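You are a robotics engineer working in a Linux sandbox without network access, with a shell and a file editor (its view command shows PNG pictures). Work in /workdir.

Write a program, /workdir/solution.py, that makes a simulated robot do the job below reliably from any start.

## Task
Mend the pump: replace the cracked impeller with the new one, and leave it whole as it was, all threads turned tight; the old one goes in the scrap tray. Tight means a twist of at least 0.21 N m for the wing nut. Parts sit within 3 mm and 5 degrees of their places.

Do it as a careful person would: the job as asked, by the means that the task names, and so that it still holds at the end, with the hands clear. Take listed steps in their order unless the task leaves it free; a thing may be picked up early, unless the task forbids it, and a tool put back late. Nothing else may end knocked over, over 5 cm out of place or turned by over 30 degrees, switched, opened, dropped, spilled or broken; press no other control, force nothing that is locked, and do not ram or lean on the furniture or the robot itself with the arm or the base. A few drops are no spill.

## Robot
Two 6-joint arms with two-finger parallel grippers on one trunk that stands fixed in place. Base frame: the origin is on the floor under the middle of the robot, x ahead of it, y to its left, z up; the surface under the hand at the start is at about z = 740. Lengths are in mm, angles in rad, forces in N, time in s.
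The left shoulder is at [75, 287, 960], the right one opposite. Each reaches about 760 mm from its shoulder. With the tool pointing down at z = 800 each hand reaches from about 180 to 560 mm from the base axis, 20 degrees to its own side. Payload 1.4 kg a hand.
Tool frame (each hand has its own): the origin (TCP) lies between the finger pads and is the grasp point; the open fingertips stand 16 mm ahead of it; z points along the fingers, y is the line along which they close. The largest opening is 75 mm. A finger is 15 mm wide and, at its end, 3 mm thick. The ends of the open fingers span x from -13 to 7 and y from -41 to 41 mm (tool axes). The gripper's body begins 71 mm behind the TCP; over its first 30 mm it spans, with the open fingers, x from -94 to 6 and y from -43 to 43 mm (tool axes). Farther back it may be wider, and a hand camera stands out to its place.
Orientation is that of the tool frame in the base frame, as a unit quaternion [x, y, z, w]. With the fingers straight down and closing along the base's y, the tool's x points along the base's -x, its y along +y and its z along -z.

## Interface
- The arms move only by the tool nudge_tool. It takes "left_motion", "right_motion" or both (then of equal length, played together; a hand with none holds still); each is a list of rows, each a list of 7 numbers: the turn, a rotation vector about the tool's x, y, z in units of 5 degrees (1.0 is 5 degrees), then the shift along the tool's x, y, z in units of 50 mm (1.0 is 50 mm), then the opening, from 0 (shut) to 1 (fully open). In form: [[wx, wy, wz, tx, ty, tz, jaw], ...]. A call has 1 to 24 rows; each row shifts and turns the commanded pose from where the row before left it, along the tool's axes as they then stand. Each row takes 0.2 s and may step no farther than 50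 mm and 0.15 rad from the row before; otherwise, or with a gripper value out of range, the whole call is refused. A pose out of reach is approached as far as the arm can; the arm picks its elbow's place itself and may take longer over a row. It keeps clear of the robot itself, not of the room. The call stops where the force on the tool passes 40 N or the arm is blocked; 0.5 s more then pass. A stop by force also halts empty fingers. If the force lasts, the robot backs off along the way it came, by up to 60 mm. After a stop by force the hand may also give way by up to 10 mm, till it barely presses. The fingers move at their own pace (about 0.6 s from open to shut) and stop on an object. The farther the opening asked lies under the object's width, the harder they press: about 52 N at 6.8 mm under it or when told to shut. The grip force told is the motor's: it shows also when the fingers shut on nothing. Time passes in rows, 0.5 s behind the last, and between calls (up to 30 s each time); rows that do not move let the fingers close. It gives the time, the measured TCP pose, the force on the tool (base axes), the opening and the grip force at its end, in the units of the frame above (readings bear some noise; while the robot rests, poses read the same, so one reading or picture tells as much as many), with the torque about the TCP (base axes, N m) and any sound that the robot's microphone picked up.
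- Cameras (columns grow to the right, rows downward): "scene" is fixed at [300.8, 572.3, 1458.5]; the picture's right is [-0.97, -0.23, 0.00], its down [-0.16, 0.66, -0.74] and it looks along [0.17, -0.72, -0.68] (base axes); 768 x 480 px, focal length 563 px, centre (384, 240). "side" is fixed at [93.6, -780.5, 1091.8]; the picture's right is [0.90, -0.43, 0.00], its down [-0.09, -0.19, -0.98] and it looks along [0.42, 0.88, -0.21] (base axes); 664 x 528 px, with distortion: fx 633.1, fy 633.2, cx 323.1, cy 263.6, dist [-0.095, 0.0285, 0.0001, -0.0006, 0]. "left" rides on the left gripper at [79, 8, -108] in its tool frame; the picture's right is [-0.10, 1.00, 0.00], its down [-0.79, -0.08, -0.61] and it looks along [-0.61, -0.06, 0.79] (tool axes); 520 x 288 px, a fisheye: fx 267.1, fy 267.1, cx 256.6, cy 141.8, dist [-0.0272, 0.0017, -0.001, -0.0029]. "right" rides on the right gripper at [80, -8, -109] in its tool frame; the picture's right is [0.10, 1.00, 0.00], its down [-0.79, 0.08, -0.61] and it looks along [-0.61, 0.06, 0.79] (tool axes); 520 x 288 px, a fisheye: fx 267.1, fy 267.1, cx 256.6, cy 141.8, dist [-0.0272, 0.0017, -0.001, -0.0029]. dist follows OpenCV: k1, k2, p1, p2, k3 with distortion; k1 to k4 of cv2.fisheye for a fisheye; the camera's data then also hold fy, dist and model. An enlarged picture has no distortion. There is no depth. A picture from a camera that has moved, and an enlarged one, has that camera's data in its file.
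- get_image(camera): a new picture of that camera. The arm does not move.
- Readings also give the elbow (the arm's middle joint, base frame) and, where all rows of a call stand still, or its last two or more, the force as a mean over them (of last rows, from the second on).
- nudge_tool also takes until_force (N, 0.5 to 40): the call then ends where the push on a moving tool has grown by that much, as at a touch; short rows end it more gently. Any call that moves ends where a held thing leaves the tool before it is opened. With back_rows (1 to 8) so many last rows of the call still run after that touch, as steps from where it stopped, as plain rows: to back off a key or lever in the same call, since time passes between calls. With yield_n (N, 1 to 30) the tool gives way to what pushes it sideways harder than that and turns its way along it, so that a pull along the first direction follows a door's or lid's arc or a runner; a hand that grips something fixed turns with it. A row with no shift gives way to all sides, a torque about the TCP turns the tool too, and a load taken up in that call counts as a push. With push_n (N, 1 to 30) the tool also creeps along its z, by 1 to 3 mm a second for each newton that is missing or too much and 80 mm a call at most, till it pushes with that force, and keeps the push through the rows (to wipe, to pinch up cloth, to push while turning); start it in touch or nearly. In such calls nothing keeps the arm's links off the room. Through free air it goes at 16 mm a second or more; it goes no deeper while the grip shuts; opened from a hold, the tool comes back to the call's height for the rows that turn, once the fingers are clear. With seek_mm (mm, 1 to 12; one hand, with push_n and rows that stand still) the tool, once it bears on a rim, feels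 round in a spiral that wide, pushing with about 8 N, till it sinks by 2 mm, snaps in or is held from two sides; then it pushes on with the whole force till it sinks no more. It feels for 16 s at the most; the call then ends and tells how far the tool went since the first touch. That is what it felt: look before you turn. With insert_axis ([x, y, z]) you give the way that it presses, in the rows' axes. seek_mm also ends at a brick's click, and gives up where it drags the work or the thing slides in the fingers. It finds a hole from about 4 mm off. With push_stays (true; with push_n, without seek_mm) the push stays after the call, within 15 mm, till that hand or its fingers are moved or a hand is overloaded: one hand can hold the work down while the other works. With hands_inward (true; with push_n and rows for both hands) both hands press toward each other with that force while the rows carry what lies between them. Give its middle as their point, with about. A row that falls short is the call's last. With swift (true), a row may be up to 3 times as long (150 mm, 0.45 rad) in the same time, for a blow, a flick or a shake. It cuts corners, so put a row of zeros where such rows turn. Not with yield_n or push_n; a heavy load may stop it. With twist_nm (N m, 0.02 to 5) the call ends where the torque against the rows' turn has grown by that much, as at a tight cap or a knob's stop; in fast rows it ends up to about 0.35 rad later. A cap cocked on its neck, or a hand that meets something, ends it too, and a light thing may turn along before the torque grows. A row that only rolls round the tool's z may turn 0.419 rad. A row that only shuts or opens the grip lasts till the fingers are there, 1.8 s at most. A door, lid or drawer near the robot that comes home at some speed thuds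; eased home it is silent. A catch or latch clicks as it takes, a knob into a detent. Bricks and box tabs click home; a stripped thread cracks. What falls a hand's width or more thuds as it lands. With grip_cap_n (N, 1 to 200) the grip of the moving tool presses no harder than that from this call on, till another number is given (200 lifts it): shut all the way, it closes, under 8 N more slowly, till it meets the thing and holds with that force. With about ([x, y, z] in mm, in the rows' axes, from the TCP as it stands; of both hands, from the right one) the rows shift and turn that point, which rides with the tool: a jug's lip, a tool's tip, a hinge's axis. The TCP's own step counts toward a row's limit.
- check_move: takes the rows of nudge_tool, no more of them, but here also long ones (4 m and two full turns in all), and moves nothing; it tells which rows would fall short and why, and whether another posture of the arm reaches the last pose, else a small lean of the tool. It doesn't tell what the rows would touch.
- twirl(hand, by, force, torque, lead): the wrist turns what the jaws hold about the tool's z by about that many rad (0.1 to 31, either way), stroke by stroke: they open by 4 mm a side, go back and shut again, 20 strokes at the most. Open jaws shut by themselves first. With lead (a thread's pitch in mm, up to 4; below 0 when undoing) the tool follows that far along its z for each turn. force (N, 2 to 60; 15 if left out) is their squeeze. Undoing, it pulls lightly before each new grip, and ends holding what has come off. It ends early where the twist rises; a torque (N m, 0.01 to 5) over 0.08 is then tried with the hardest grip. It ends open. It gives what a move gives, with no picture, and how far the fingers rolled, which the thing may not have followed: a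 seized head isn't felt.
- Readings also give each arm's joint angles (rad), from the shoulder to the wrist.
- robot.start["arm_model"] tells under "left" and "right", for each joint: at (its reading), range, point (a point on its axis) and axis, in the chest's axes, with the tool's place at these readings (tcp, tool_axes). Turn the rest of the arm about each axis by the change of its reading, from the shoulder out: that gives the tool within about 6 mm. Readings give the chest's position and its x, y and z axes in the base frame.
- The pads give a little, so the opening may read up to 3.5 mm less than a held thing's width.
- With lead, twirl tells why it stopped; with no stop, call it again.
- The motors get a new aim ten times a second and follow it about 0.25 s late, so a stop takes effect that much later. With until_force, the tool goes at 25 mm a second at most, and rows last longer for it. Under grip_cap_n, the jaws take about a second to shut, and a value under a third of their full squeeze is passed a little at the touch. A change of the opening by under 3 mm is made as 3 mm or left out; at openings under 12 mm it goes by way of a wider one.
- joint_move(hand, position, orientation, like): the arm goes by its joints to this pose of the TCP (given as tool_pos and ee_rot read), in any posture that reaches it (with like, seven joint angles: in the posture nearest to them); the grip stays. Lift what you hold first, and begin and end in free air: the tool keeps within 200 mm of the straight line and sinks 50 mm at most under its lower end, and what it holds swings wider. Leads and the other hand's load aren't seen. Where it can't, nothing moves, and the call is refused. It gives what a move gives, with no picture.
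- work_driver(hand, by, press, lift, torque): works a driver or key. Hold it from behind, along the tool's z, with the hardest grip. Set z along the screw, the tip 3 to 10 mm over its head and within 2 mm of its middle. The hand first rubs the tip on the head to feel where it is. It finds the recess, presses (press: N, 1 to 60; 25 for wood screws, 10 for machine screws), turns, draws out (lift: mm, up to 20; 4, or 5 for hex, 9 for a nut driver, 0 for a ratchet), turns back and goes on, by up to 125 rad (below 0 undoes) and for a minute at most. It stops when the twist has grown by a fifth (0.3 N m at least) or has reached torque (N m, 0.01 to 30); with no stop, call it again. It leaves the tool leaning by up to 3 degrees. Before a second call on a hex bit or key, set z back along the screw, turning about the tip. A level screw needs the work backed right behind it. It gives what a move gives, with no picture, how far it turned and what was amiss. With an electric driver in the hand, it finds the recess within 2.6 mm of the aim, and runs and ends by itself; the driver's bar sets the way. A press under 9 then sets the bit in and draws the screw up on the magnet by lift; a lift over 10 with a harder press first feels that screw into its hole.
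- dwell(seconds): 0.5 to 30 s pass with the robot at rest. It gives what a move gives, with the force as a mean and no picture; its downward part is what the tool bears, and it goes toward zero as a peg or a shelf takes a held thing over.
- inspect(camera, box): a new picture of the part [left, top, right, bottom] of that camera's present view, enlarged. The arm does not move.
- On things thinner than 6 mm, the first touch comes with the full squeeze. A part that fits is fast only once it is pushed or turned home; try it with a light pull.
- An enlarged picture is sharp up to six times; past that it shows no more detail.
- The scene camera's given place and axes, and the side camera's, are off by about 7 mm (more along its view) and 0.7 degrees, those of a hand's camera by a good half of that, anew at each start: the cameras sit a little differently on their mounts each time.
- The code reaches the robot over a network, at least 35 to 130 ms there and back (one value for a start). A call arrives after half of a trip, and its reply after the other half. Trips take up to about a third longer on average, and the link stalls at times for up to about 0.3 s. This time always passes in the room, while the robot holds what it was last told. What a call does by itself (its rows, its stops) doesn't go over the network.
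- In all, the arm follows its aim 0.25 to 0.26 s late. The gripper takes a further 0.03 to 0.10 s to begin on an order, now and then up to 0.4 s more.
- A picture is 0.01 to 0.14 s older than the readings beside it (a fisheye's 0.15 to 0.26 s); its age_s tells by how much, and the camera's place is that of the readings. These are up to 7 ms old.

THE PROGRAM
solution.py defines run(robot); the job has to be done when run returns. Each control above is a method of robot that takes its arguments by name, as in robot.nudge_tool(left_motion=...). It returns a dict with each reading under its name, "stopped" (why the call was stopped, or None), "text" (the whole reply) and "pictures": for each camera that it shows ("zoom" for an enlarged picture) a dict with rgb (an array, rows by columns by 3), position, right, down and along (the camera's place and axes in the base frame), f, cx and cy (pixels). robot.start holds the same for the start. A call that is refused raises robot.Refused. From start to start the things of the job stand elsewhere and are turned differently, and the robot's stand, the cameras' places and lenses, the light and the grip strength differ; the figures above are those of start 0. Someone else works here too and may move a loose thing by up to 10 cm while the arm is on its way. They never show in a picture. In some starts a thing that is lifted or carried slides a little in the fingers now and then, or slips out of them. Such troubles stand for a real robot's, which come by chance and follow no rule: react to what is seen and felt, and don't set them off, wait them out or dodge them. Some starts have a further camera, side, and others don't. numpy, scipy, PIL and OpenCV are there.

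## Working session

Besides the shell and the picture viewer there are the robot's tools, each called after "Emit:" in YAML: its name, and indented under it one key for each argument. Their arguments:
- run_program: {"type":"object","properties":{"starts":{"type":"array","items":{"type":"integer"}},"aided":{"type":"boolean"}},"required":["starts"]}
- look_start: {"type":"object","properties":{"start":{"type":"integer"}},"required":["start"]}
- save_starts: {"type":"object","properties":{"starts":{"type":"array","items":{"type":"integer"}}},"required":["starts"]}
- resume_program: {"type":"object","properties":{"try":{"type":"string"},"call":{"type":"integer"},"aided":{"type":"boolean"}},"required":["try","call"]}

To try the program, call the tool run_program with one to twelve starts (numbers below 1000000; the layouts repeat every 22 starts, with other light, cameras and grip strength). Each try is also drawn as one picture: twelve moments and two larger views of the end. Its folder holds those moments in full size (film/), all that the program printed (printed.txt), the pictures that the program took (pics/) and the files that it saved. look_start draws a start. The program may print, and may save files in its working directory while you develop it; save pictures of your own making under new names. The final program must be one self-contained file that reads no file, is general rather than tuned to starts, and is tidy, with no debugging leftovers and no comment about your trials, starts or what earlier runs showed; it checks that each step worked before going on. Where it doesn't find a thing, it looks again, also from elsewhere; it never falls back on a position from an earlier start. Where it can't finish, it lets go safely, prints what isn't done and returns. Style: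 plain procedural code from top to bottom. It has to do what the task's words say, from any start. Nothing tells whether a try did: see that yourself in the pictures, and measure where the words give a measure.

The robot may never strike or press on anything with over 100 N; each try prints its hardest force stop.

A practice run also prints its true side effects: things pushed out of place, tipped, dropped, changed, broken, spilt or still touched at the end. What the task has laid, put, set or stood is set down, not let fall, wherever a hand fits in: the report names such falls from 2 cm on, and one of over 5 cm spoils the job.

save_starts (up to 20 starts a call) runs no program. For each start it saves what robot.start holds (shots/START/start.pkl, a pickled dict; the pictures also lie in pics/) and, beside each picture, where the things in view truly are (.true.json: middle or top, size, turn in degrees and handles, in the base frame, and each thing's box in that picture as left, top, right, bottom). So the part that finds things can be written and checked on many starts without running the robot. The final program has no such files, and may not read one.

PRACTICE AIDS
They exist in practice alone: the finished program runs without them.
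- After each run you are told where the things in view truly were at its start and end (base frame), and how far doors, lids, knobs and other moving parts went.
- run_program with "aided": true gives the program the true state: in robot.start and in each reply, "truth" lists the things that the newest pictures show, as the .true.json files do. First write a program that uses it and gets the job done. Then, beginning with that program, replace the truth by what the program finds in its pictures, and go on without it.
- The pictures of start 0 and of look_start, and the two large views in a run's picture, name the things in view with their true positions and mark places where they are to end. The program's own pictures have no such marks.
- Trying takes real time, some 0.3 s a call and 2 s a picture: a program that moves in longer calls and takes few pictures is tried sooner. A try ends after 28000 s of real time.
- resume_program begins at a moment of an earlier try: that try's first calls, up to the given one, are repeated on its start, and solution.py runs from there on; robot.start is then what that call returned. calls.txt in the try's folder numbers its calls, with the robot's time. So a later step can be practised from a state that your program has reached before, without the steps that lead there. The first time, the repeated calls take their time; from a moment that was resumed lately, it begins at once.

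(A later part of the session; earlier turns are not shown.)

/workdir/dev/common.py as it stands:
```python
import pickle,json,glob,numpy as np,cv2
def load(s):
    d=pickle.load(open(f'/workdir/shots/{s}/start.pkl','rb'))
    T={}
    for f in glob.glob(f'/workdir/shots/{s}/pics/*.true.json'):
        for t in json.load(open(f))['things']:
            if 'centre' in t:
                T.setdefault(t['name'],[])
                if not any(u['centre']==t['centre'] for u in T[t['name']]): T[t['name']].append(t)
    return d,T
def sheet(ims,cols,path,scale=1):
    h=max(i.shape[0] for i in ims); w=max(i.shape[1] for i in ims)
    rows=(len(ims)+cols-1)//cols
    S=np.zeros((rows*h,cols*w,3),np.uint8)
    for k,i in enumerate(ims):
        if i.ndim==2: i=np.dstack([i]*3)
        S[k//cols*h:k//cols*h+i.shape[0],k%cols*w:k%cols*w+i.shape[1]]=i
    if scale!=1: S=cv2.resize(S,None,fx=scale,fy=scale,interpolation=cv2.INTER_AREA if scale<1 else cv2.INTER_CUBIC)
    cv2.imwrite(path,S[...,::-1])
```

View /workdir/v/a.png

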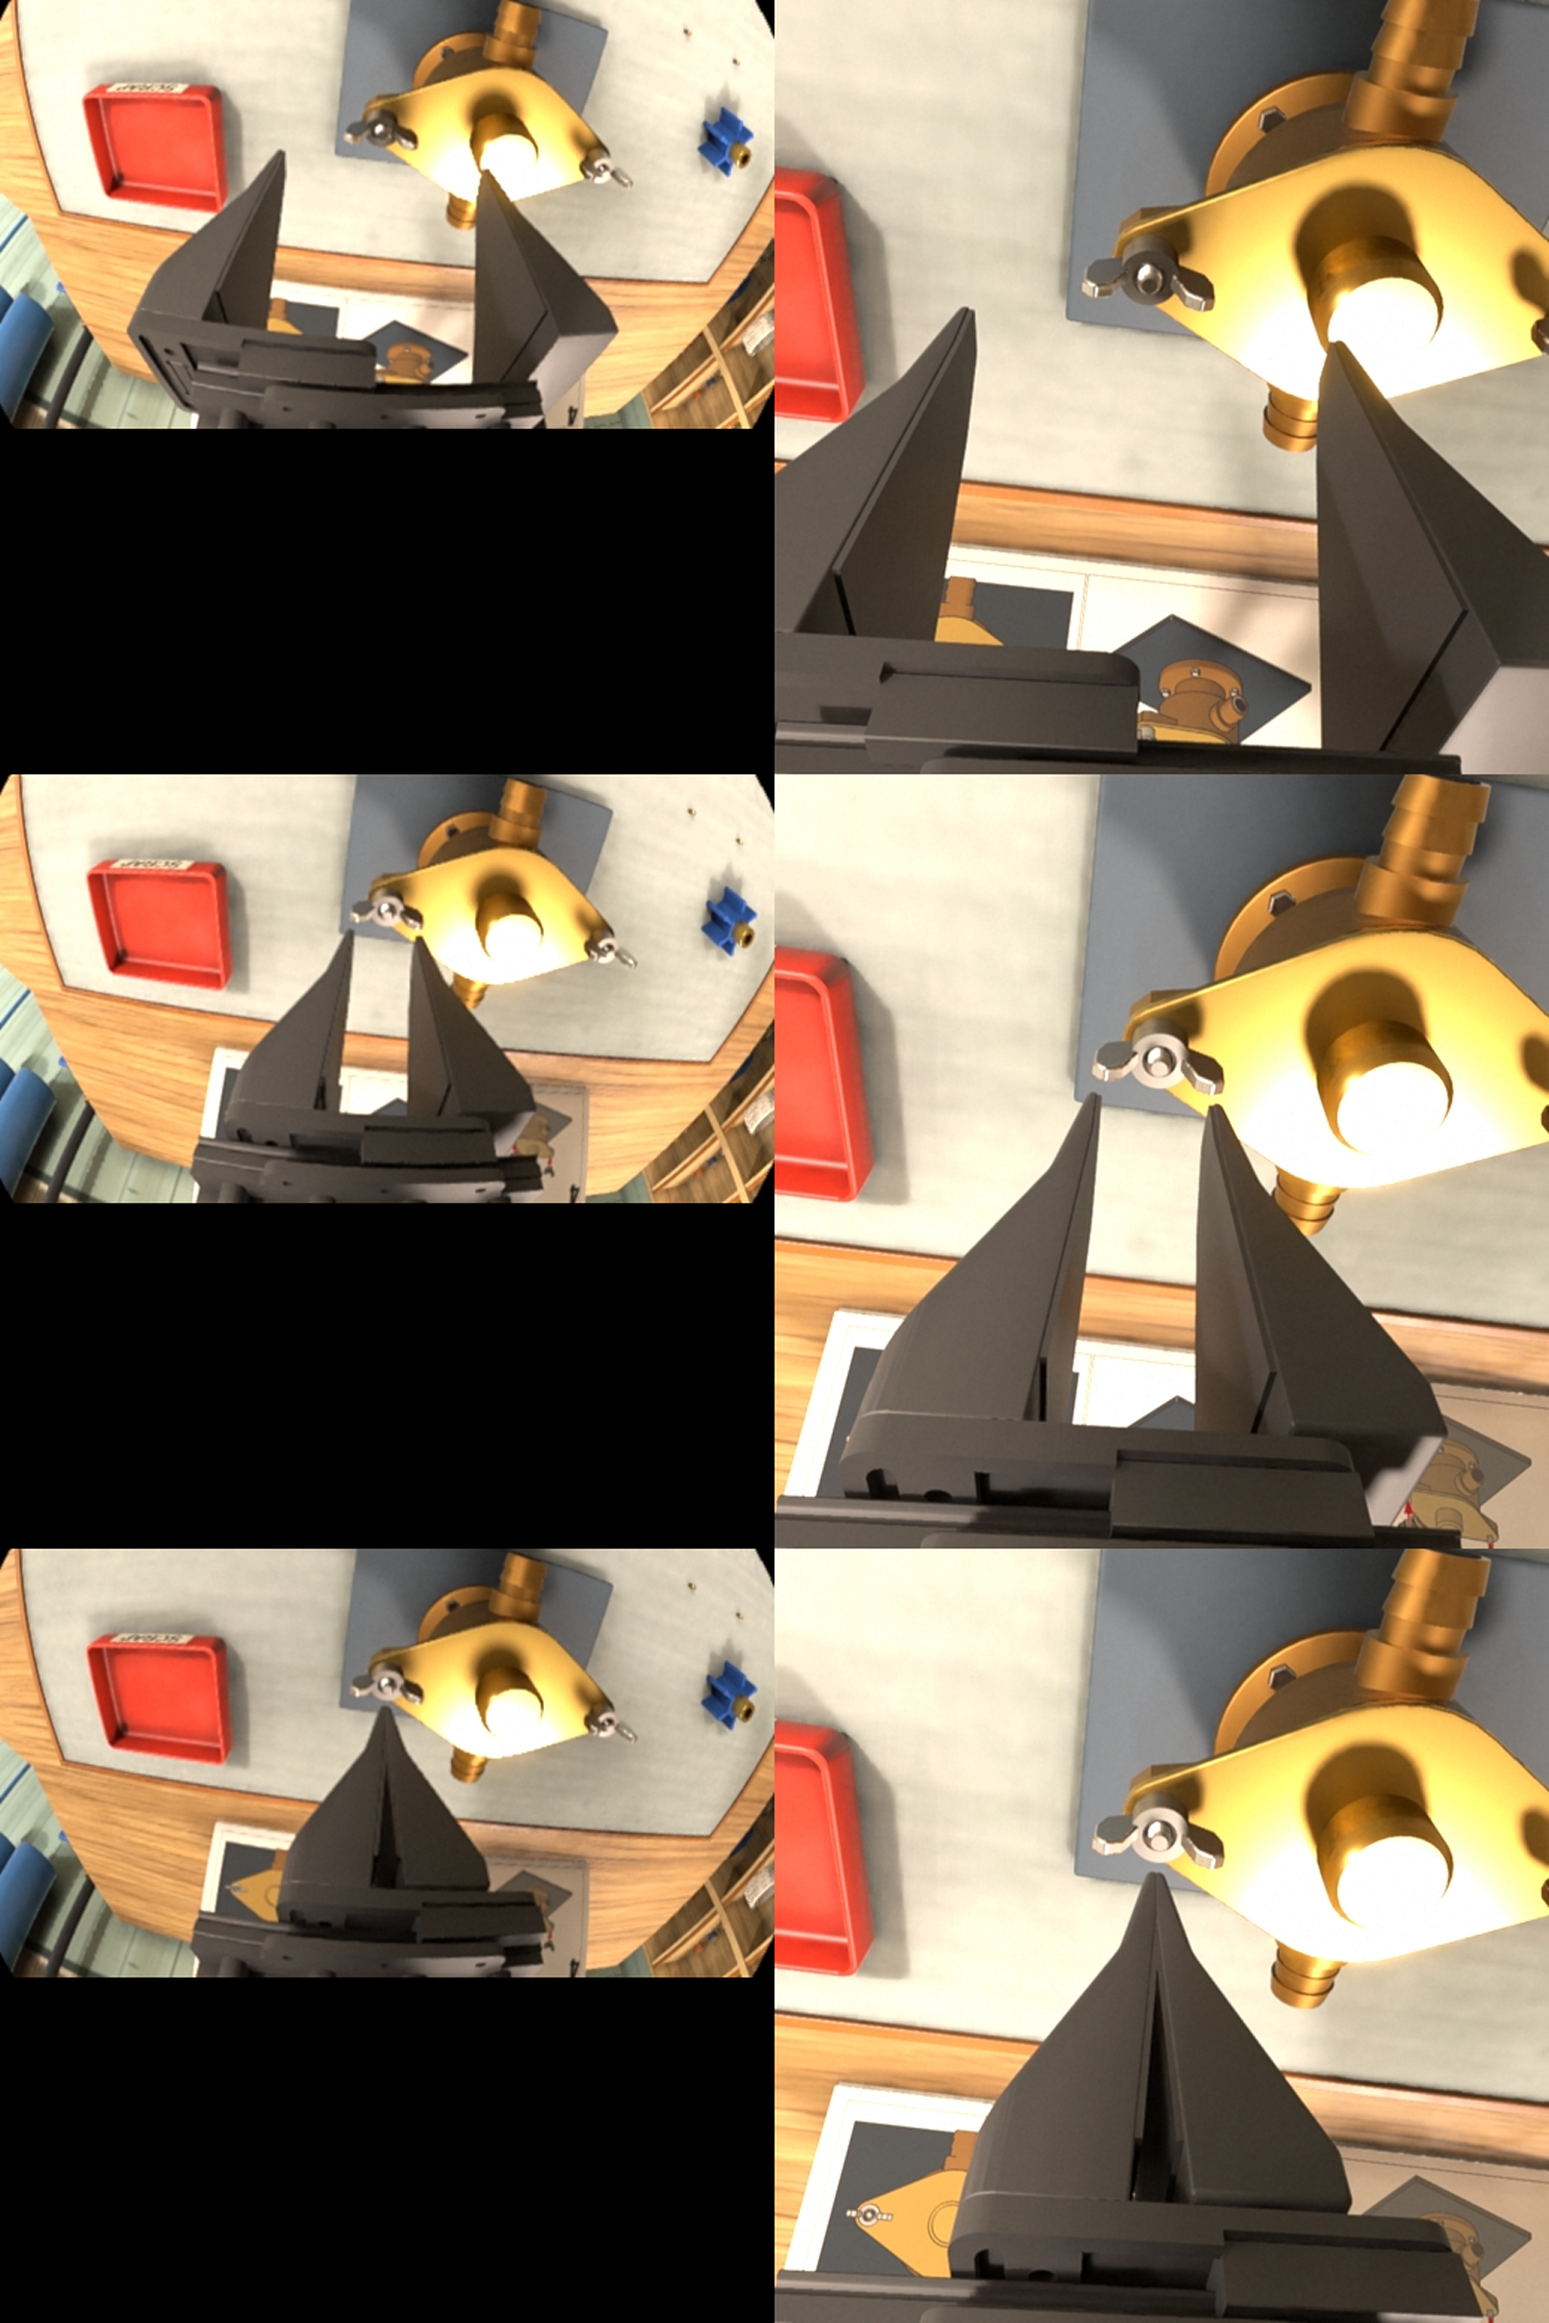

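```bash
cd /workdir; cat runs/004_start0/pics/049_right.json; echo; cat runs/004_start0/pics/050_zoom.json; echo; python3 -c "
import sys; sys.path.insert(0,'dev')
from common import *
from scipy.spatial.transform import Rotation as Rot
np.set_printoptions(precision=2,suppress=True,linewidth=200)
for s in range(0,26,2):
    d,T=load(s)
    o=[]
    for h in ('left','right'):
        p=np.array(d[h+'_tool_pos']);R=Rot.from_quat(d[h+'_ee_rot']).as_matrix();c=d['pictures'][h]
        o+= [R.T@(c['position']-p),R.T@c['along'],R.T@c['right'],c['f'],c['cx'],c['cy']]
    print(s,*o,c['rgb'].shape,c.get('model'))
ims=[]
for s in range(0,24):
    d,T=load(s); im=d['pictures']['left' if s%2 else 'right']['rgb'].copy();cv2.putText(im,str(s),(10,40),0,1.,(255,255,0),2); ims.append(im)
sheet(ims,4,'v/a.png',0.85)
"
```

```text
{"position": [372.0, -114.1, 1001.2], "right": [-0.0902, 0.996, -0.0017], "down": [0.7823, 0.0719, 0.6186], "along": [0.6163, 0.0544, -0.7856], "f": 267.1, "cx": 256.6, "cy": 141.8, "fy": 267.1, "dist": [-0.0272, 0.0017, -0.001, -0.0029], "model": "fisheye", "age_s": 0.182}
{"position": [372.0, -114.1, 1001.2], "right": [-0.0902, 0.996, -0.0017], "down": [0.7823, 0.0719, 0.6186], "along": [0.6163, 0.0544, -0.7856], "f": 468.3, "cx": 251.6, "cy": 280.6, "age_s": 0.192}
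0 [  78.64    8.18 -107.41] [-0.61 -0.06  0.79] [-0.1  1.   0. ] 267.1 256.6 141.8 [  80.55   -7.68 -109.2 ] [-0.61  0.06  0.79] [0.1 1.  0. ] 267.1 256.6 141.8 (288, 520, 3) fisheye
2 [  79.69    7.84 -109.63] [-0.61 -0.06  0.79] [-0.1  1.  -0. ] 267.1 256.6 141.8 [  80.35   -7.71 -109.37] [-0.61  0.06  0.79] [ 0.09  1.   -0.  ] 267.1 256.6 141.8 (288, 520, 3) fisheye
4 [  79.74    8.4  -109.48] [-0.61 -0.06  0.79] [-0.1  1.   0. ] 267.1 256.6 141.8 [  80.86   -7.49 -109.22] [-0.61  0.06  0.79] [0.1 1.  0. ] 267.1 256.6 141.8 (288, 520, 3) fisheye
6 [  80.27    7.54 -109.52] [-0.61 -0.06  0.79] [-0.1  1.   0. ] 267.1 256.6 141.8 [  79.87   -7.6  -109.72] [-0.61  0.06  0.79] [0.1 1.  0. ] 267.1 256.6 141.8 (288, 520, 3) fisheye
8 [  79.57    7.49 -109.16] [-0.61 -0.06  0.79] [-0.1  1.   0. ] 267.1 256.6 141.8 [  79.88   -7.03 -109.12] [-0.61  0.06  0.79] [0.1 1.  0. ] 267.1 256.6 141.8 (288, 520, 3) fisheye
10 [  80.07    8.13 -109.17] [-0.61 -0.06  0.79] [-0.1  1.  -0. ] 267.1 256.6 141.8 [  80.61   -8.24 -109.17] [-0.61  0.06  0.79] [ 0.1  1.  -0. ] 267.1 256.6 141.8 (288, 520, 3) fisheye
12 [  80.75    7.73 -109.18] [-0.61 -0.06  0.79] [-0.1  1.   0. ] 267.1 256.6 141.8 [  80.05   -8.16 -109.33] [-0.61  0.06  0.79] [ 0.1  1.  -0. ] 267.1 256.6 141.8 (288, 520, 3) fisheye
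14 [  80.66    8.01 -109.51] [-0.61 -0.06  0.79] [-0.1  1.  -0. ] 267.1 256.6 141.8 [  80.22   -8.01 -109.53] [-0.61  0.06  0.79] [0.1 1.  0. ] 267.1 256.6 141.8 (288, 520, 3) fisheye
16 [  79.68    8.26 -109.53] [-0.61 -0.06  0.79] [-0.1  1.   0. ] 267.1 256.6 141.8 [  80.36   -8.02 -109.19] [-0.61  0.06  0.79] [0.1 1.  0. ] 267.1 256.6 141.8 (288, 520, 3) fisheye
18 [  80.45    7.41 -109.26] [-0.61 -0.06  0.79] [-0.1  1.   0. ] 267.1 256.6 141.8 [  79.6    -7.89 -109.5 ] [-0.61  0.06  0.79] [0.1 1.  0. ] 267.1 256.6 141.8 (288, 520, 3) fisheye
20 [  79.53    7.41 -109.3 ] [-0.61 -0.06  0.79] [-0.1  1.  -0. ] 267.1 256.6 141.8 [  80.28   -7.64 -109.12] [-0.61  0.06  0.79] [ 0.09  1.   -0.  ] 267.1 256.6 141.8 (288, 520, 3) fisheye
22 [  80.72    7.93 -109.61] [-0.61 -0.06  0.79] [-0.1  1.  -0. ] 267.1 256.6 141.8 [  80.55   -8.57 -109.42] [-0.61  0.06  0.79] [ 0.1  1.  -0. ] 267.1 256.6 141.8 (288, 520, 3) fisheye
24 [  79.4     8.18 -109.28] [-0.61 -0.06  0.79] [-0.1  1.   0. ] 267.1 256.6 141.8 [  80.33   -7.53 -109.3 ] [-0.61  0.06  0.79] [ 0.1  1.  -0. ] 267.1 256.6 141.8 (288, 520, 3) fisheye
```

View /workdir/v/a.png

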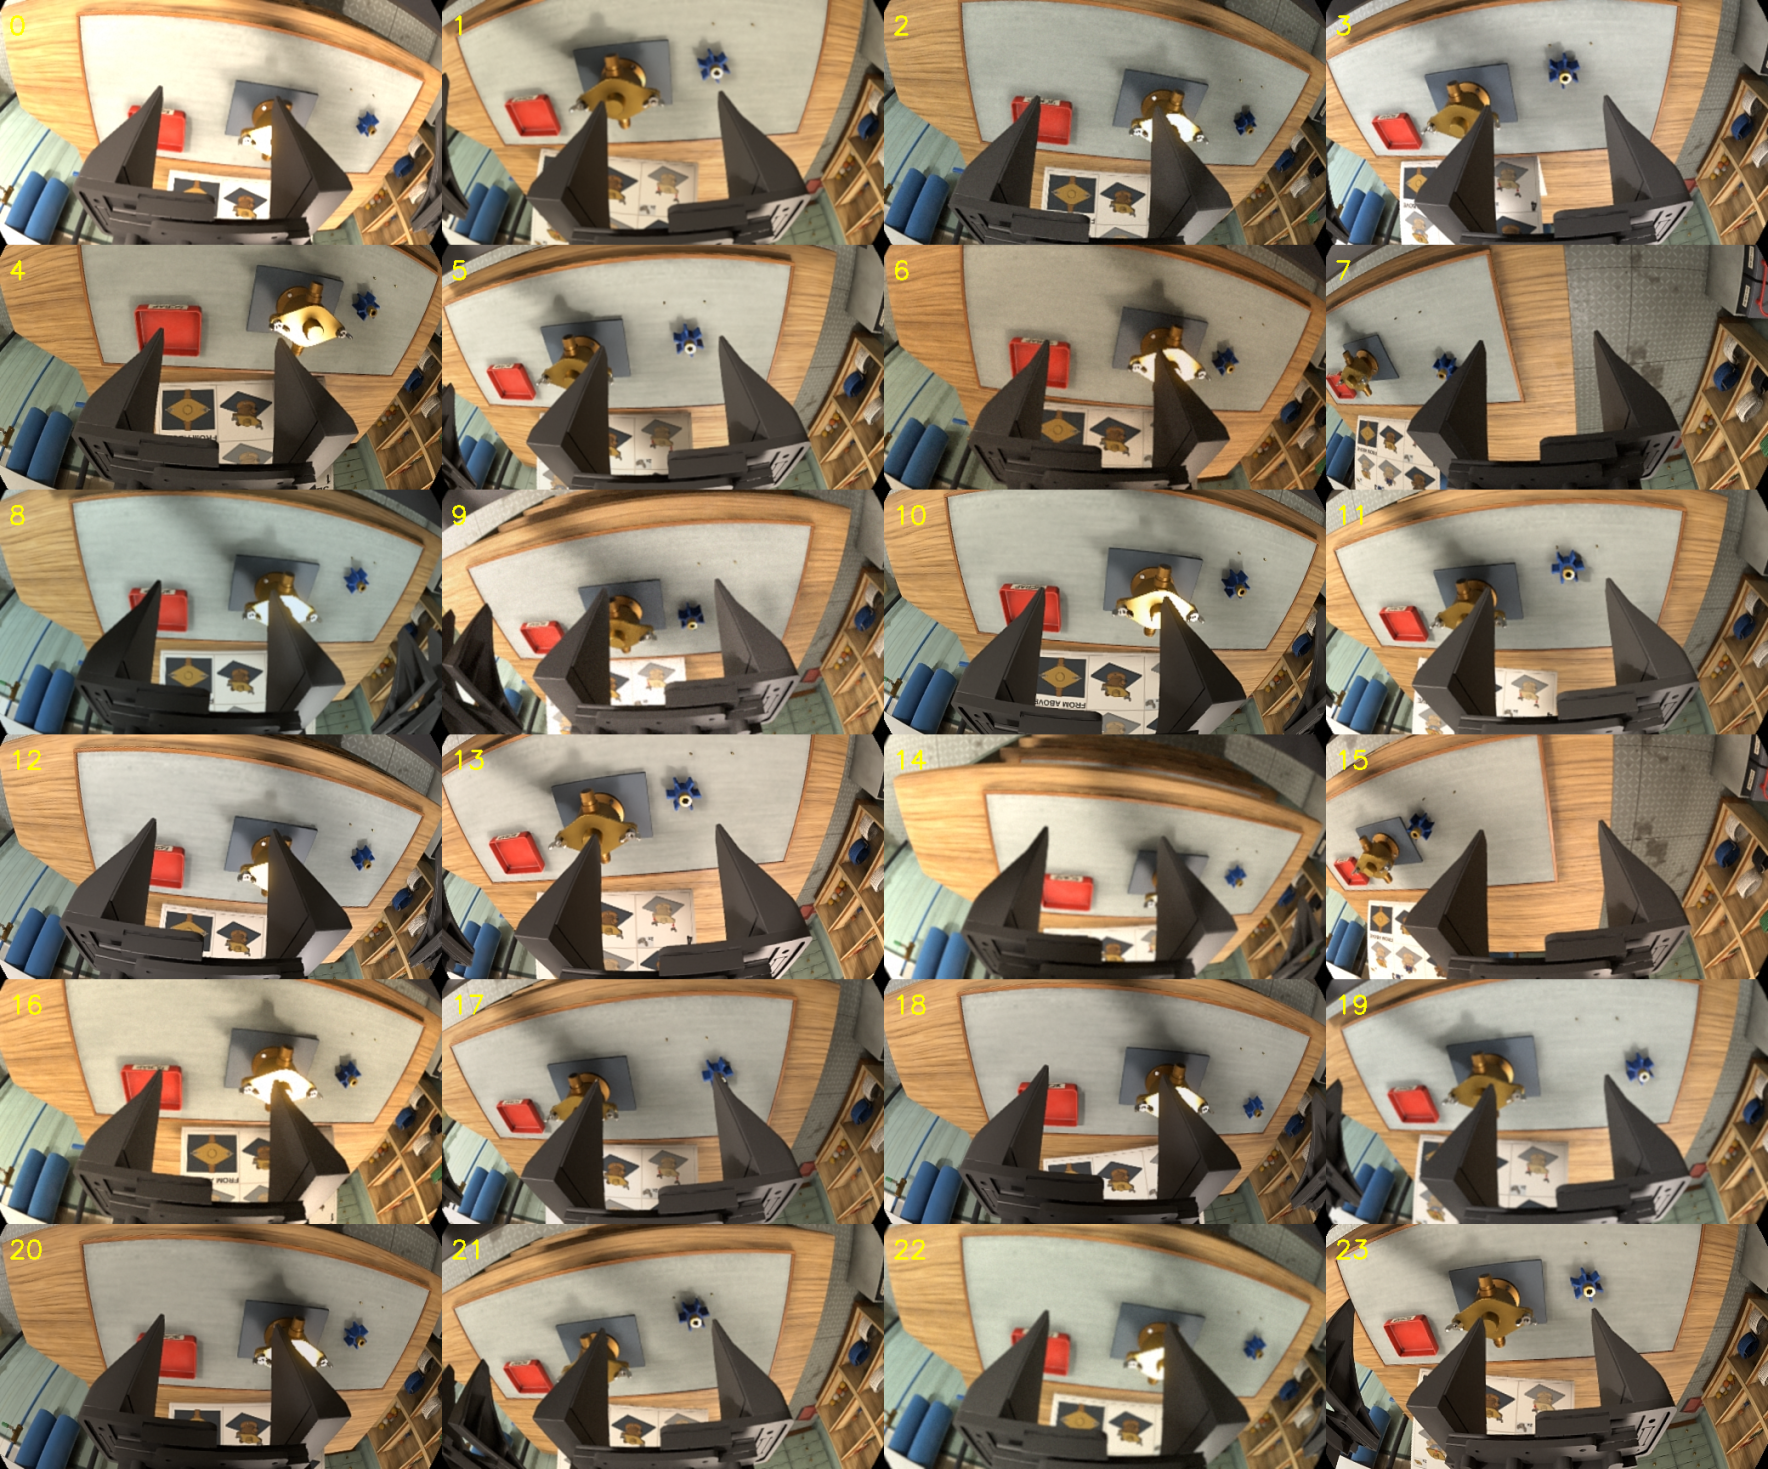

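```bash
cd /workdir; cat > dev/kin0.py <<'E'
import sys; sys.path.insert(0,'/workdir/dev')
from common import *
from scipy.spatial.transform import Rotation as Rot
from scipy.optimize import least_squares
np.set_printoptions(precision=2,suppress=True,linewidth=200)
J=[0,1,3,4,5,6]
def fk(m,q):
    R=np.eye(3);t=np.zeros(3)
    for k,j in enumerate(J):
        a=np.array(m['axis'][j]);p=np.array(m['point'][j])
        Rj=Rot.from_rotvec(a/np.linalg.norm(a)*(q[k]-m['at'][j])).as_matrix()
        t=t+R@(p-Rj@p);R=R@Rj
    return R@np.array(m['tcp'])+t+[0,0,960],R@np.array(m['tool_axes']).T
def ik(m,p,R):
    lo=np.array(m['range'])[J,0];hi=np.array(m['range'])[J,1]
    def f(q):
        a,b=fk(m,q);return np.r_[a-p,300*Rot.from_matrix(b@R.T).as_rotvec()]
    q0=np.array(m['at'])[J]
    r=least_squares(f,q0,bounds=(lo,hi));return r.x,np.linalg.norm(r.fun)
DOWN=np.diag([-1.,1,-1])
if __name__=='__main__':
    d,T=load(0);m=d['arm_model']['right']
    print(fk(m,np.array([0.457, 0.621,1.197, 1.319, 1.564, 0.454])))
    print(fk(m,np.array([0,0,np.pi/2,np.pi/2,np.pi/2,0])))
    # reach vs radius, height, for roll rel. to radial
    for z in (775,800,850,900,950,1000):
        o=[]
        for roll in (0,90,-90,115):
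            best=0;lo=999
            for r in range(150,700,10):
                q,e=ik(m,np.array([60+r,-300,z]),Rot.from_euler('z',roll,degrees=True).as_matrix()@DOWN)
                if e<0.5: best=r;lo=min(lo,r)
            o.append((roll,lo,best))
        print(z,o)
E
python3 dev/kin0.py
```

```text
(array([ 398.65, -110.73,  932.56]), array([[-1.  , -0.  ,  0.  ],
       [-0.  ,  1.  ,  0.01],
       [-0.  ,  0.01, -1.  ]]))
(array([ 280.98, -300.01, 1043.68]), array([[-1.,  0.,  0.],
       [ 0.,  1., -0.],
       [-0., -0., -1.]]))
775 [(0, 150, 480), (90, 150, 530), (-90, 150, 530), (115, 150, 550)]
800 [(0, 150, 480), (90, 150, 520), (-90, 150, 520), (115, 150, 540)]
850 [(0, 150, 470), (90, 150, 510), (-90, 150, 510), (115, 150, 530)]
900 [(0, 150, 450), (90, 150, 490), (-90, 150, 490), (115, 150, 510)]
950 [(0, 150, 410), (90, 150, 450), (-90, 150, 450), (115, 150, 470)]
1000 [(0, 150, 350), (90, 150, 390), (-90, 150, 390), (115, 150, 410)]
```

```bash
cd /workdir; cat > dev/x_base.py <<'E'
import numpy as np, cv2, pickle, os, time, sys
from scipy.spatial.transform import Rotation as Rot
np.set_printoptions(precision=2,suppress=True,linewidth=200)
DOWN=np.diag([-1.,1,-1])
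S={}
LOG=[]
def init(robot):
    S['robot']=robot; S['r']=robot.start; S['jaw']={h:robot.start[h+'_finger_gap']/75 for h in('left','right')}
def pose(h):
    r=S['r']; return np.array(r[h+'_tool_pos']),Rot.from_quat(r[h+'_ee_rot']).as_matrix()
def ori(yaw,lean=0):
    return Rot.from_euler('z',yaw,degrees=True).as_matrix()@Rot.from_euler('y',-lean,degrees=True).as_matrix()@DOWN
def rows(p0,R0,p1,R1,jaw,step=30,n=None):
    w=Rot.from_matrix(R0.T@R1).as_rotvec()
    n=n or int(max(1,np.ceil(np.linalg.norm(p1-p0)/step),np.ceil(np.linalg.norm(w)/0.14)))
    out=[];R=R0
    for i in range(n):
        out.append([*(np.degrees(w/n)/5),*(R.T@(p1-p0)/n/50),jaw]); R=R@Rot.from_rotvec(w/n).as_matrix()
    return [[float(x) for x in r] for r in out]
def show(h,r):
    S['r']=r; p,R=pose(h)
    e=Rot.from_matrix(R@DOWN.T).as_euler('ZYX',degrees=True)*[1,-1,1]
    extra=[l for l in r['text'].split('\n') if not l.startswith(('time:','left_','right_','chest','left joints','right joints'))]
    print(f"#{S['robot']._n} t",r['time'],p,e,'F',r[h+'_contact_force'],'T',r[h+'_wrist_torque'],'gap',r[h+'_finger_gap'],r[h+'_grip_force'],r['stopped'] or '',extra or '')
def nud(h,rw,**k):
    for i in range(0,len(rw),24):
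        r=S['robot'].nudge_tool(**{h+'_motion':rw[i:i+24]},**k); show(h,r); S['jaw'][h]=rw[-1][6]
        LOG.append(('move',h,rw[i:i+24],k,{a:b for a,b in r.items() if a!='pictures'}))
    return r
def go(h,p,R,jaw=None,**k):
    step=k.pop('step',30)
    return nud(h,rows(*pose(h),np.array(p,float),R,min(1,S['jaw'][h]) if jaw is None else jaw,step),**k)
def snap(cam,box=None,tag=''):
    r=S['robot'].get_image(camera=cam) if box is None else S['robot'].inspect(camera=cam,box=[int(b) for b in box])
    p=dict(list(r['pictures'].values())[0]); p['cam']=cam; p['tag']=tag; p['state']={a:b for a,b in S['r'].items() if a!='pictures'}; p['truth']=r.get('truth'); p['box']=box
    LOG.append(('pic',p)); return p
def save():
    pickle.dump(LOG,open('log.pkl','wb'))
E
cat > dev/e1.py <<'E'
def run(robot):
    init(robot)
    try:
        h='right'
        go('left',[280,330,1010],DOWN)
        go(h,[360,-108,960],DOWN,0)
        snap(h); snap(h,[0,0,520,288]); snap(h,[116,0,404,288]); snap(h,[200,50,320,170])
        for p,yaw,lean in [([420,-60,930],0,0),([420,-60,930],30,15),([455,-108,890],30,15),([455,-108,890],70,15),([455,-108,890],115,15),([455,-108,890],-15,15),([455,-108,890],-60,15),
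                           ([455,-108,890],30,0),([455,-108,890],115,0),([455,-108,890],-60,0),([455,-50,890],30,15),([455,8,890],30,25),([455,8,890],90,25),([380,-50,900],30,30),([400,-160,850],60,25),([400,-200,800],20,15),([500,-270,850],0,15),([350,60,850],45,15)]:
            if p[2]<880 or pose(h)[0][2]<880: 
                go(h,[*pose(h)[0][:2],910],pose(h)[1]); go(h,[*p[:2],910],ori(yaw,lean))
            go(h,p,ori(yaw,lean),0)
            snap(h); snap(h,[150,0,370,220])
        go(h,[*pose(h)[0][:2],950],pose(h)[1]); go(h,[280,-330,1000],DOWN)
        h='left'
        for p,yaw,lean in [([360,100,930],0,0),([420,30,930],-30,15),([455,8,890],-35,15),([455,8,890],-100,15),([455,8,890],40,15),([436,197,830],-15,15),([436,197,830],-15,0),([350,160,800],-15,15)]:
            if p[2]<880 or pose(h)[0][2]<880: 
                go(h,[*pose(h)[0][:2],900],pose(h)[1]); go(h,[*p[:2],900],ori(yaw,lean))
            go(h,p,ori(yaw,lean),0)
            snap(h); snap(h,[150,0,370,220])
    finally: save()
E
cat dev/x_base.py dev/e1.py > solution.py
```

```text
(no output)
```

Emit:
run_program:
  starts: [0,22]
  aided: true

```text
start 0: the program ran to its end; ended at 88 s after 100 calls; force stops 0; side effects: none; picture: runs/005_start0/film.png
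truly, at the start (base frame, mm): new impeller middle [436.0, 197.0, 774.0], turned -101.0 degrees; pump cover middle [455.0, -50.0, 843.0], turned -90.0 degrees; wing nut middle [455.0, 8.0, 846.0], turned -90.0 degrees; wing nut middle [455.0, -108.0, 846.0], turned -90.0 degrees; scrap tray top [525.0, -280.0, 756.0], turned -90.0 degrees; pump body middle [455.0, -50.0, 801.0], turned -90.0 degrees; pump work board middle [455.0, -50.0, 750.0], turned -90.0 degrees; scrap tray middle [525.0, -280.0, 764.0], turned -90.0 degrees
truly, at the end (base frame, mm): new impeller middle [436.0, 197.0, 774.0], turned -101.0 degrees; pump cover middle [455.0, -50.0, 843.0], turned -90.0 degrees; wing nut middle [455.0, 8.0, 846.0], turned -90.0 degrees; wing nut middle [455.0, -108.0, 846.0], turned -90.0 degrees; scrap tray top [525.0, -280.0, 756.0], turned -90.0 degrees; pump body middle [455.0, -50.0, 801.0], turned -90.0 degrees; pump work board middle [455.0, -50.0, 750.0], turned -90.0 degrees; scrap tray middle [525.0, -280.0, 764.0], turned -90.0 degrees; lamp work board middle [450.0, -50.0, 516.0], turned -90.0 degrees
 ] [19.75 15.15 -0.07] F [2.2, 1.7, 0.0] T [-0.03, 0.09, 0.0] gap 0.0 39.9  
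#60 t 49.8 [ 397.9 -202.3  896.1] [19.57 13.42  0.13] F [-0.6, 0.2, -3.3] T [0.07, -0.07, 0.07] gap 0.0 40.0  
#61 t 51.4 [ 502.7 -267.6  922.3] [ 0.56 16.8   0.15] F [-8.1, 0.1, -1.9] T [0.01, -0.06, 0.03] gap 0.0 40.4  
#62 t 52.6 [ 501.6 -269.3  856.4] [-0.49 15.06  0.18] F [4.6, 0.5, 0.6] T [0.01, 0.11, 0.07] gap 0.0 40.3  
#65 t 53.9 [ 498.1 -270.4  889.1] [-0.57 12.86 -0.05] F [-1.0, 0.6, -2.6] T [0.06, -0.12, 0.02] gap 0.0 40.4  
#66 t 57.0 [353.2  57.8 920.5] [44.38 16.45 -0.76] F [-4.8, -5.3, -2.4] T [0.08, -0.02, -0.03] gap 0.0 39.8  
#67 t 58.2 [352.4  60.2 854. ] [45.18 15.34 -0.53] F [1.5, 0.2, 2.5] T [-0.09, 0.0, -0.01] gap 0.0 40.1  
#70 t 59.9 [353.7  60.2 938.8] [45.26 14.52 -0.7 ] F [-4.6, -7.1, -2.4] T [0.04, -0.08, -0.04] gap 0.0 40.1  
#71 t 63.3 [ 279.2 -327.6  997.1] [ 0.57 -0.92  0.23] F [-0.1, -1.4, -2.7] T [0.01, -0.05, 0.0] gap 0.0 39.7  
#72 t 65.7 [358.1 102.7 933.8] [-0.46 -0.34 -0.23] F [-4.4, 2.8, -0.5] T [0.0, 0.01, -0.01] gap 0.0 33.5  
#75 t 67.5 [417.4  29.4 931.1] [-29.28  14.84  -0.4 ] F [-6.4, 4.5, -2.2] T [-0.02, 0.01, 0.06] gap 0.0 33.8  
#78 t 68.7 [457.8   5.9 891.3] [-35.35  15.72   0.67] F [-3.4, 2.1, -0.7] T [0.01, -0.03, 0.05] gap 0.0 34.2  
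#81 t 71.4 [455.7   7.7 889.6] [-100.08   15.08    0.11] F [-8.7, 5.5, -2.4] T [-0.01, -0.1, 0.07] gap 0.0 34.3  
#84 t 75.8 [455.7   6.3 890.1] [39.12 14.57 -0.18] F [-5.4, 4.8, -0.5] T [-0.01, -0.03, -0.02] gap 0.0 33.5  
#87 t 76.9 [455.1   5.6 899.9] [39.13 14.53 -0.29] F [-4.3, 4.6, -1.3] T [-0.04, -0.02, -0.04] gap 0.0 33.9  
#88 t 78.9 [434.6 198.7 893.6] [-14.45  13.3    1.  ] F [3.8, -1.1, 0.7] T [0.07, 0.03, 0.05] gap 0.0 33.3  
#89 t 80.1 [438.6 195.2 840.8] [-14.74  16.59  -0.06] F [-0.7, -1.0, 1.5] T [0.05, 0.09, 0.03] gap 0.0 33.7  
#92 t 81.3 [435.1 197.3 884.3] [-14.72  15.07  -0.02] F [-0.8, 0.6, -1.9] T [0.0, -0.11, 0.05] gap 0.0 33.5  
#93 t 82.3 [437.5 196.3 910.5] [-15.29   1.39  -0.04] F [-6.8, 2.7, -1.8] T [-0.01, -0.04, 0.05] gap 0.0 33.8  
#94 t 83.5 [436.8 196.1 833.1] [-15.29   0.45   0.06] F [-2.9, 0.1, 0.7] T [-0.02, 0.02, 0.0] gap 0.0 33.9  
#97 t 84.9 [434.1 197.6 886.6] [-15.29  -1.39   0.04] F [-0.4, 0.2, -2.3] T [-0.05, -0.03, 0.02] gap 0.0 33.9  
#98 t 86.3 [353.1 159.1 906. ] [-14.84  14.94  -0.84] F [4.3, -0.3, 0.7] T [0.0, 0.04, -0.03] gap 0.0 34.0  
#99 t 87.8 [355.3 158.5 805.5] [-14.86  16.59  -0.04] F [-1.4, 1.7, 1.6] T [-0.04, 0.05, -0.05] gap 0.0 33.7

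start 22: the program ran to its end; ended at 86 s after 102 calls; force stops 0; side effects: none; picture: runs/005_start22/film.png
truly, at the start (base frame, mm): new impeller middle [436.0, 197.0, 774.0], turned -101.0 degrees; pump cover middle [455.0, -50.0, 843.0], turned -90.0 degrees; wing nut middle [455.0, 8.0, 846.0], turned -90.0 degrees; wing nut middle [455.0, -108.0, 846.0], turned -90.0 degrees; scrap tray top [525.0, -280.0, 756.0], turned -90.0 degrees; pump body middle [455.0, -50.0, 801.0], turned -90.0 degrees; pump work board middle [455.0, -50.0, 750.0], turned -90.0 degrees; scrap tray middle [525.0, -280.0, 764.0], turned -90.0 degrees
truly, at the end (base frame, mm): new impeller middle [436.0, 197.0, 774.0], turned -101.0 degrees; pump cover middle [455.0, -50.0, 843.0], turned -90.0 degrees; wing nut middle [455.0, 8.0, 846.0], turned -90.0 degrees; wing nut middle [455.0, -108.0, 846.0], turned -90.0 degrees; scrap tray top [525.0, -280.0, 756.0], turned -90.0 degrees; pump body middle [455.0, -50.0, 801.0], turned -90.0 degrees; pump work board middle [455.0, -50.0, 750.0], turned -90.0 degrees; scrap tray middle [525.0, -280.0, 764.0], turned -90.0 degrees; lamp work board middle [450.0, -50.0, 516.0], turned -90.0 degrees
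5 14.94  0.07] F [1.8, 1.2, 1.4] T [0.01, 0.1, 0.0] gap 0.0 39.5  
#62 t 49.3 [ 397.8 -202.   896. ] [19.56 13.22  0.29] F [0.0, -0.3, -1.7] T [0.02, -0.08, 0.05] gap 0.0 40.5  
#63 t 50.9 [ 501.1 -269.   922.2] [ 0.32 16.68  0.18] F [-6.5, -0.8, -2.6] T [0.04, -0.07, 0.05] gap 0.0 39.9  
#64 t 52.2 [ 502.4 -270.6  855.6] [ 0.   15.29  0.  ] F [-4.1, 0.4, 0.5] T [0.08, -0.01, 0.07] gap 0.0 40.1  
#67 t 53.3 [ 497.7 -270.9  889.7] [ 0.03 12.74 -0.23] F [0.5, 0.3, -3.1] T [0.0, -0.09, 0.03] gap 0.0 40.3  
#68 t 56.5 [357.4  58.9 921.8] [44.07 17.04 -0.82] F [-4.9, -6.7, -1.2] T [0.03, -0.06, -0.04] gap 0.0 40.5  
#69 t 57.7 [352.7  59.  855.2] [44.96 15.21 -0.83] F [1.9, 0.8, 1.8] T [-0.06, 0.01, -0.06] gap 0.0 40.1  
#72 t 59.2 [352.8  58.1 936.8] [45.13 14.07 -0.87] F [-1.3, -2.3, -2.6] T [0.05, -0.09, -0.04] gap 0.0 39.8  
#73 t 62.6 [ 282.  -327.7  997.4] [ 0.46 -1.03  0.23] F [-1.4, 1.5, -2.4] T [-0.01, -0.04, -0.04] gap 0.0 40.3  
#74 t 64.9 [359.5 102.5 933.7] [-0.11  0.   -0.34] F [-4.2, 2.9, -1.2] T [-0.04, -0.01, -0.03] gap 0.0 39.9  
#77 t 66.8 [419.5  30.4 930.7] [-29.78  14.7   -0.26] F [-6.8, 4.3, -3.0] T [-0.06, 0.03, 0.04] gap 0.0 39.6  
#80 t 68.0 [456.3   6.9 891.7] [-35.02  15.51   0.92] F [-7.0, 4.2, -1.5] T [0.06, 0.0, 0.03] gap 0.0 39.8  
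#83 t 70.5 [456.7   5.3 890.8] [-100.54   15.05    0.49] F [0.6, -1.2, -1.0] T [0.04, -0.03, 0.02] gap 0.0 39.8  
#86 t 74.8 [452.8   6.4 888.8] [39.49 13.95 -0.25] F [-6.2, 3.9, -1.4] T [-0.07, -0.02, -0.04] gap 0.0 39.5  
#89 t 75.8 [452.4   6.7 900.3] [39.49 13.95 -0.25] F [-7.2, 6.2, -1.9] T [-0.06, -0.04, -0.05] gap 0.0 40.1  
#90 t 77.8 [435.  199.9 893.8] [-14.72  13.63   1.19] F [2.3, -0.3, -0.1] T [0.05, 0.02, 0.05] gap 0.0 39.6  
#91 t 78.9 [439.5 195.4 841.4] [-14.86  16.48  -0.06] F [0.4, -0.2, 1.4] T [0.06, 0.09, 0.02] gap 0.0 40.2  
#94 t 80.0 [436.2 196.5 885.8] [-14.83  14.96  -0.02] F [-3.3, 0.9, -1.6] T [0.02, -0.09, 0.02] gap 0.0 39.3  
#95 t 81.0 [437.1 196.6 909.3] [-15.06   1.64  -0.13] F [-5.7, 1.9, -1.9] T [-0.01, -0.06, 0.06] gap 0.0 40.0  
#96 t 82.2 [437.4 195.7 835. ] [-15.17   0.03  -0.23] F [-5.0, -0.1, 1.4] T [0.03, -0.05, 0.04] gap 0.0 40.0  
#99 t 83.5 [434.6 196.8 884.7] [-15.06  -1.83  -0.13] F [0.5, 0.1, -2.8] T [-0.05, -0.08, -0.02] gap 0.0 39.8  
#100 t 84.8 [352.5 159.9 904.5] [-15.11  15.14  -0.55] F [5.1, -0.7, -0.5] T [0.01, 0.1, -0.09] gap 0.0 39.7  
#101 t 86.2 [352.9 159.  807.8] [-15.04  16.41  -0.39] F [-0.3, 0.5, 2.1] T [0.01, 0.07, -0.05] gap 0.0 40.3
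```

```bash
cd /workdir; ls runs; ls runs/*start22
```

```text
003_start0
004_start0
005_start0
005_start22
calls.txt
film
film.png
log.pkl
pics
printed.txt
solution.py
```

```bash
cd /workdir; cat >> dev/common.py <<'E'
def pics(run):
    return [e[1] for e in pickle.load(open(f'/workdir/runs/{run}/log.pkl','rb')) if e[0]=='pic']
def label(im,t,s=0.7):
    im=im.copy(); cv2.putText(im,str(t),(5,22),0,s,(255,0,255),2); return im
E
python3 -c "
import sys; sys.path.insert(0,'dev')
from common import *
P=pics('005_start22')
for i in range(6): print(i,P[i]['box'],P[i]['rgb'].shape,P[i]['f'],P[i]['cx'],P[i]['cy'],P[i]['along'])
print(len(P))
sheet([label(P[i]['rgb'],i) for i in (1,2,3,7,9,11,13,17,29,31,47,51)],4,'v/a.png',0.9)
"
```

```text
0 None (288, 520, 3) 267.1 256.6 141.8 [ 0.6012  0.0628 -0.7967]
1 [0, 0, 520, 288] (520, 520, 3) 121.3 259.8 259.8 [ 0.6012  0.0629 -0.7967]
2 [116, 0, 404, 288] (520, 520, 3) 372.5 251.8 254.6 [ 0.6014  0.0634 -0.7963]
3 [200, 50, 320, 170] (520, 520, 3) 1085.6 244.6 400.4 [ 0.6019  0.0637 -0.796 ]
4 None (288, 520, 3) 267.1 256.6 141.8 [ 0.6185  0.0685 -0.7828]
5 [150, 0, 370, 220] (520, 520, 3) 523.9 250.5 343.1 [ 0.6189  0.0688 -0.7825]
56
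```

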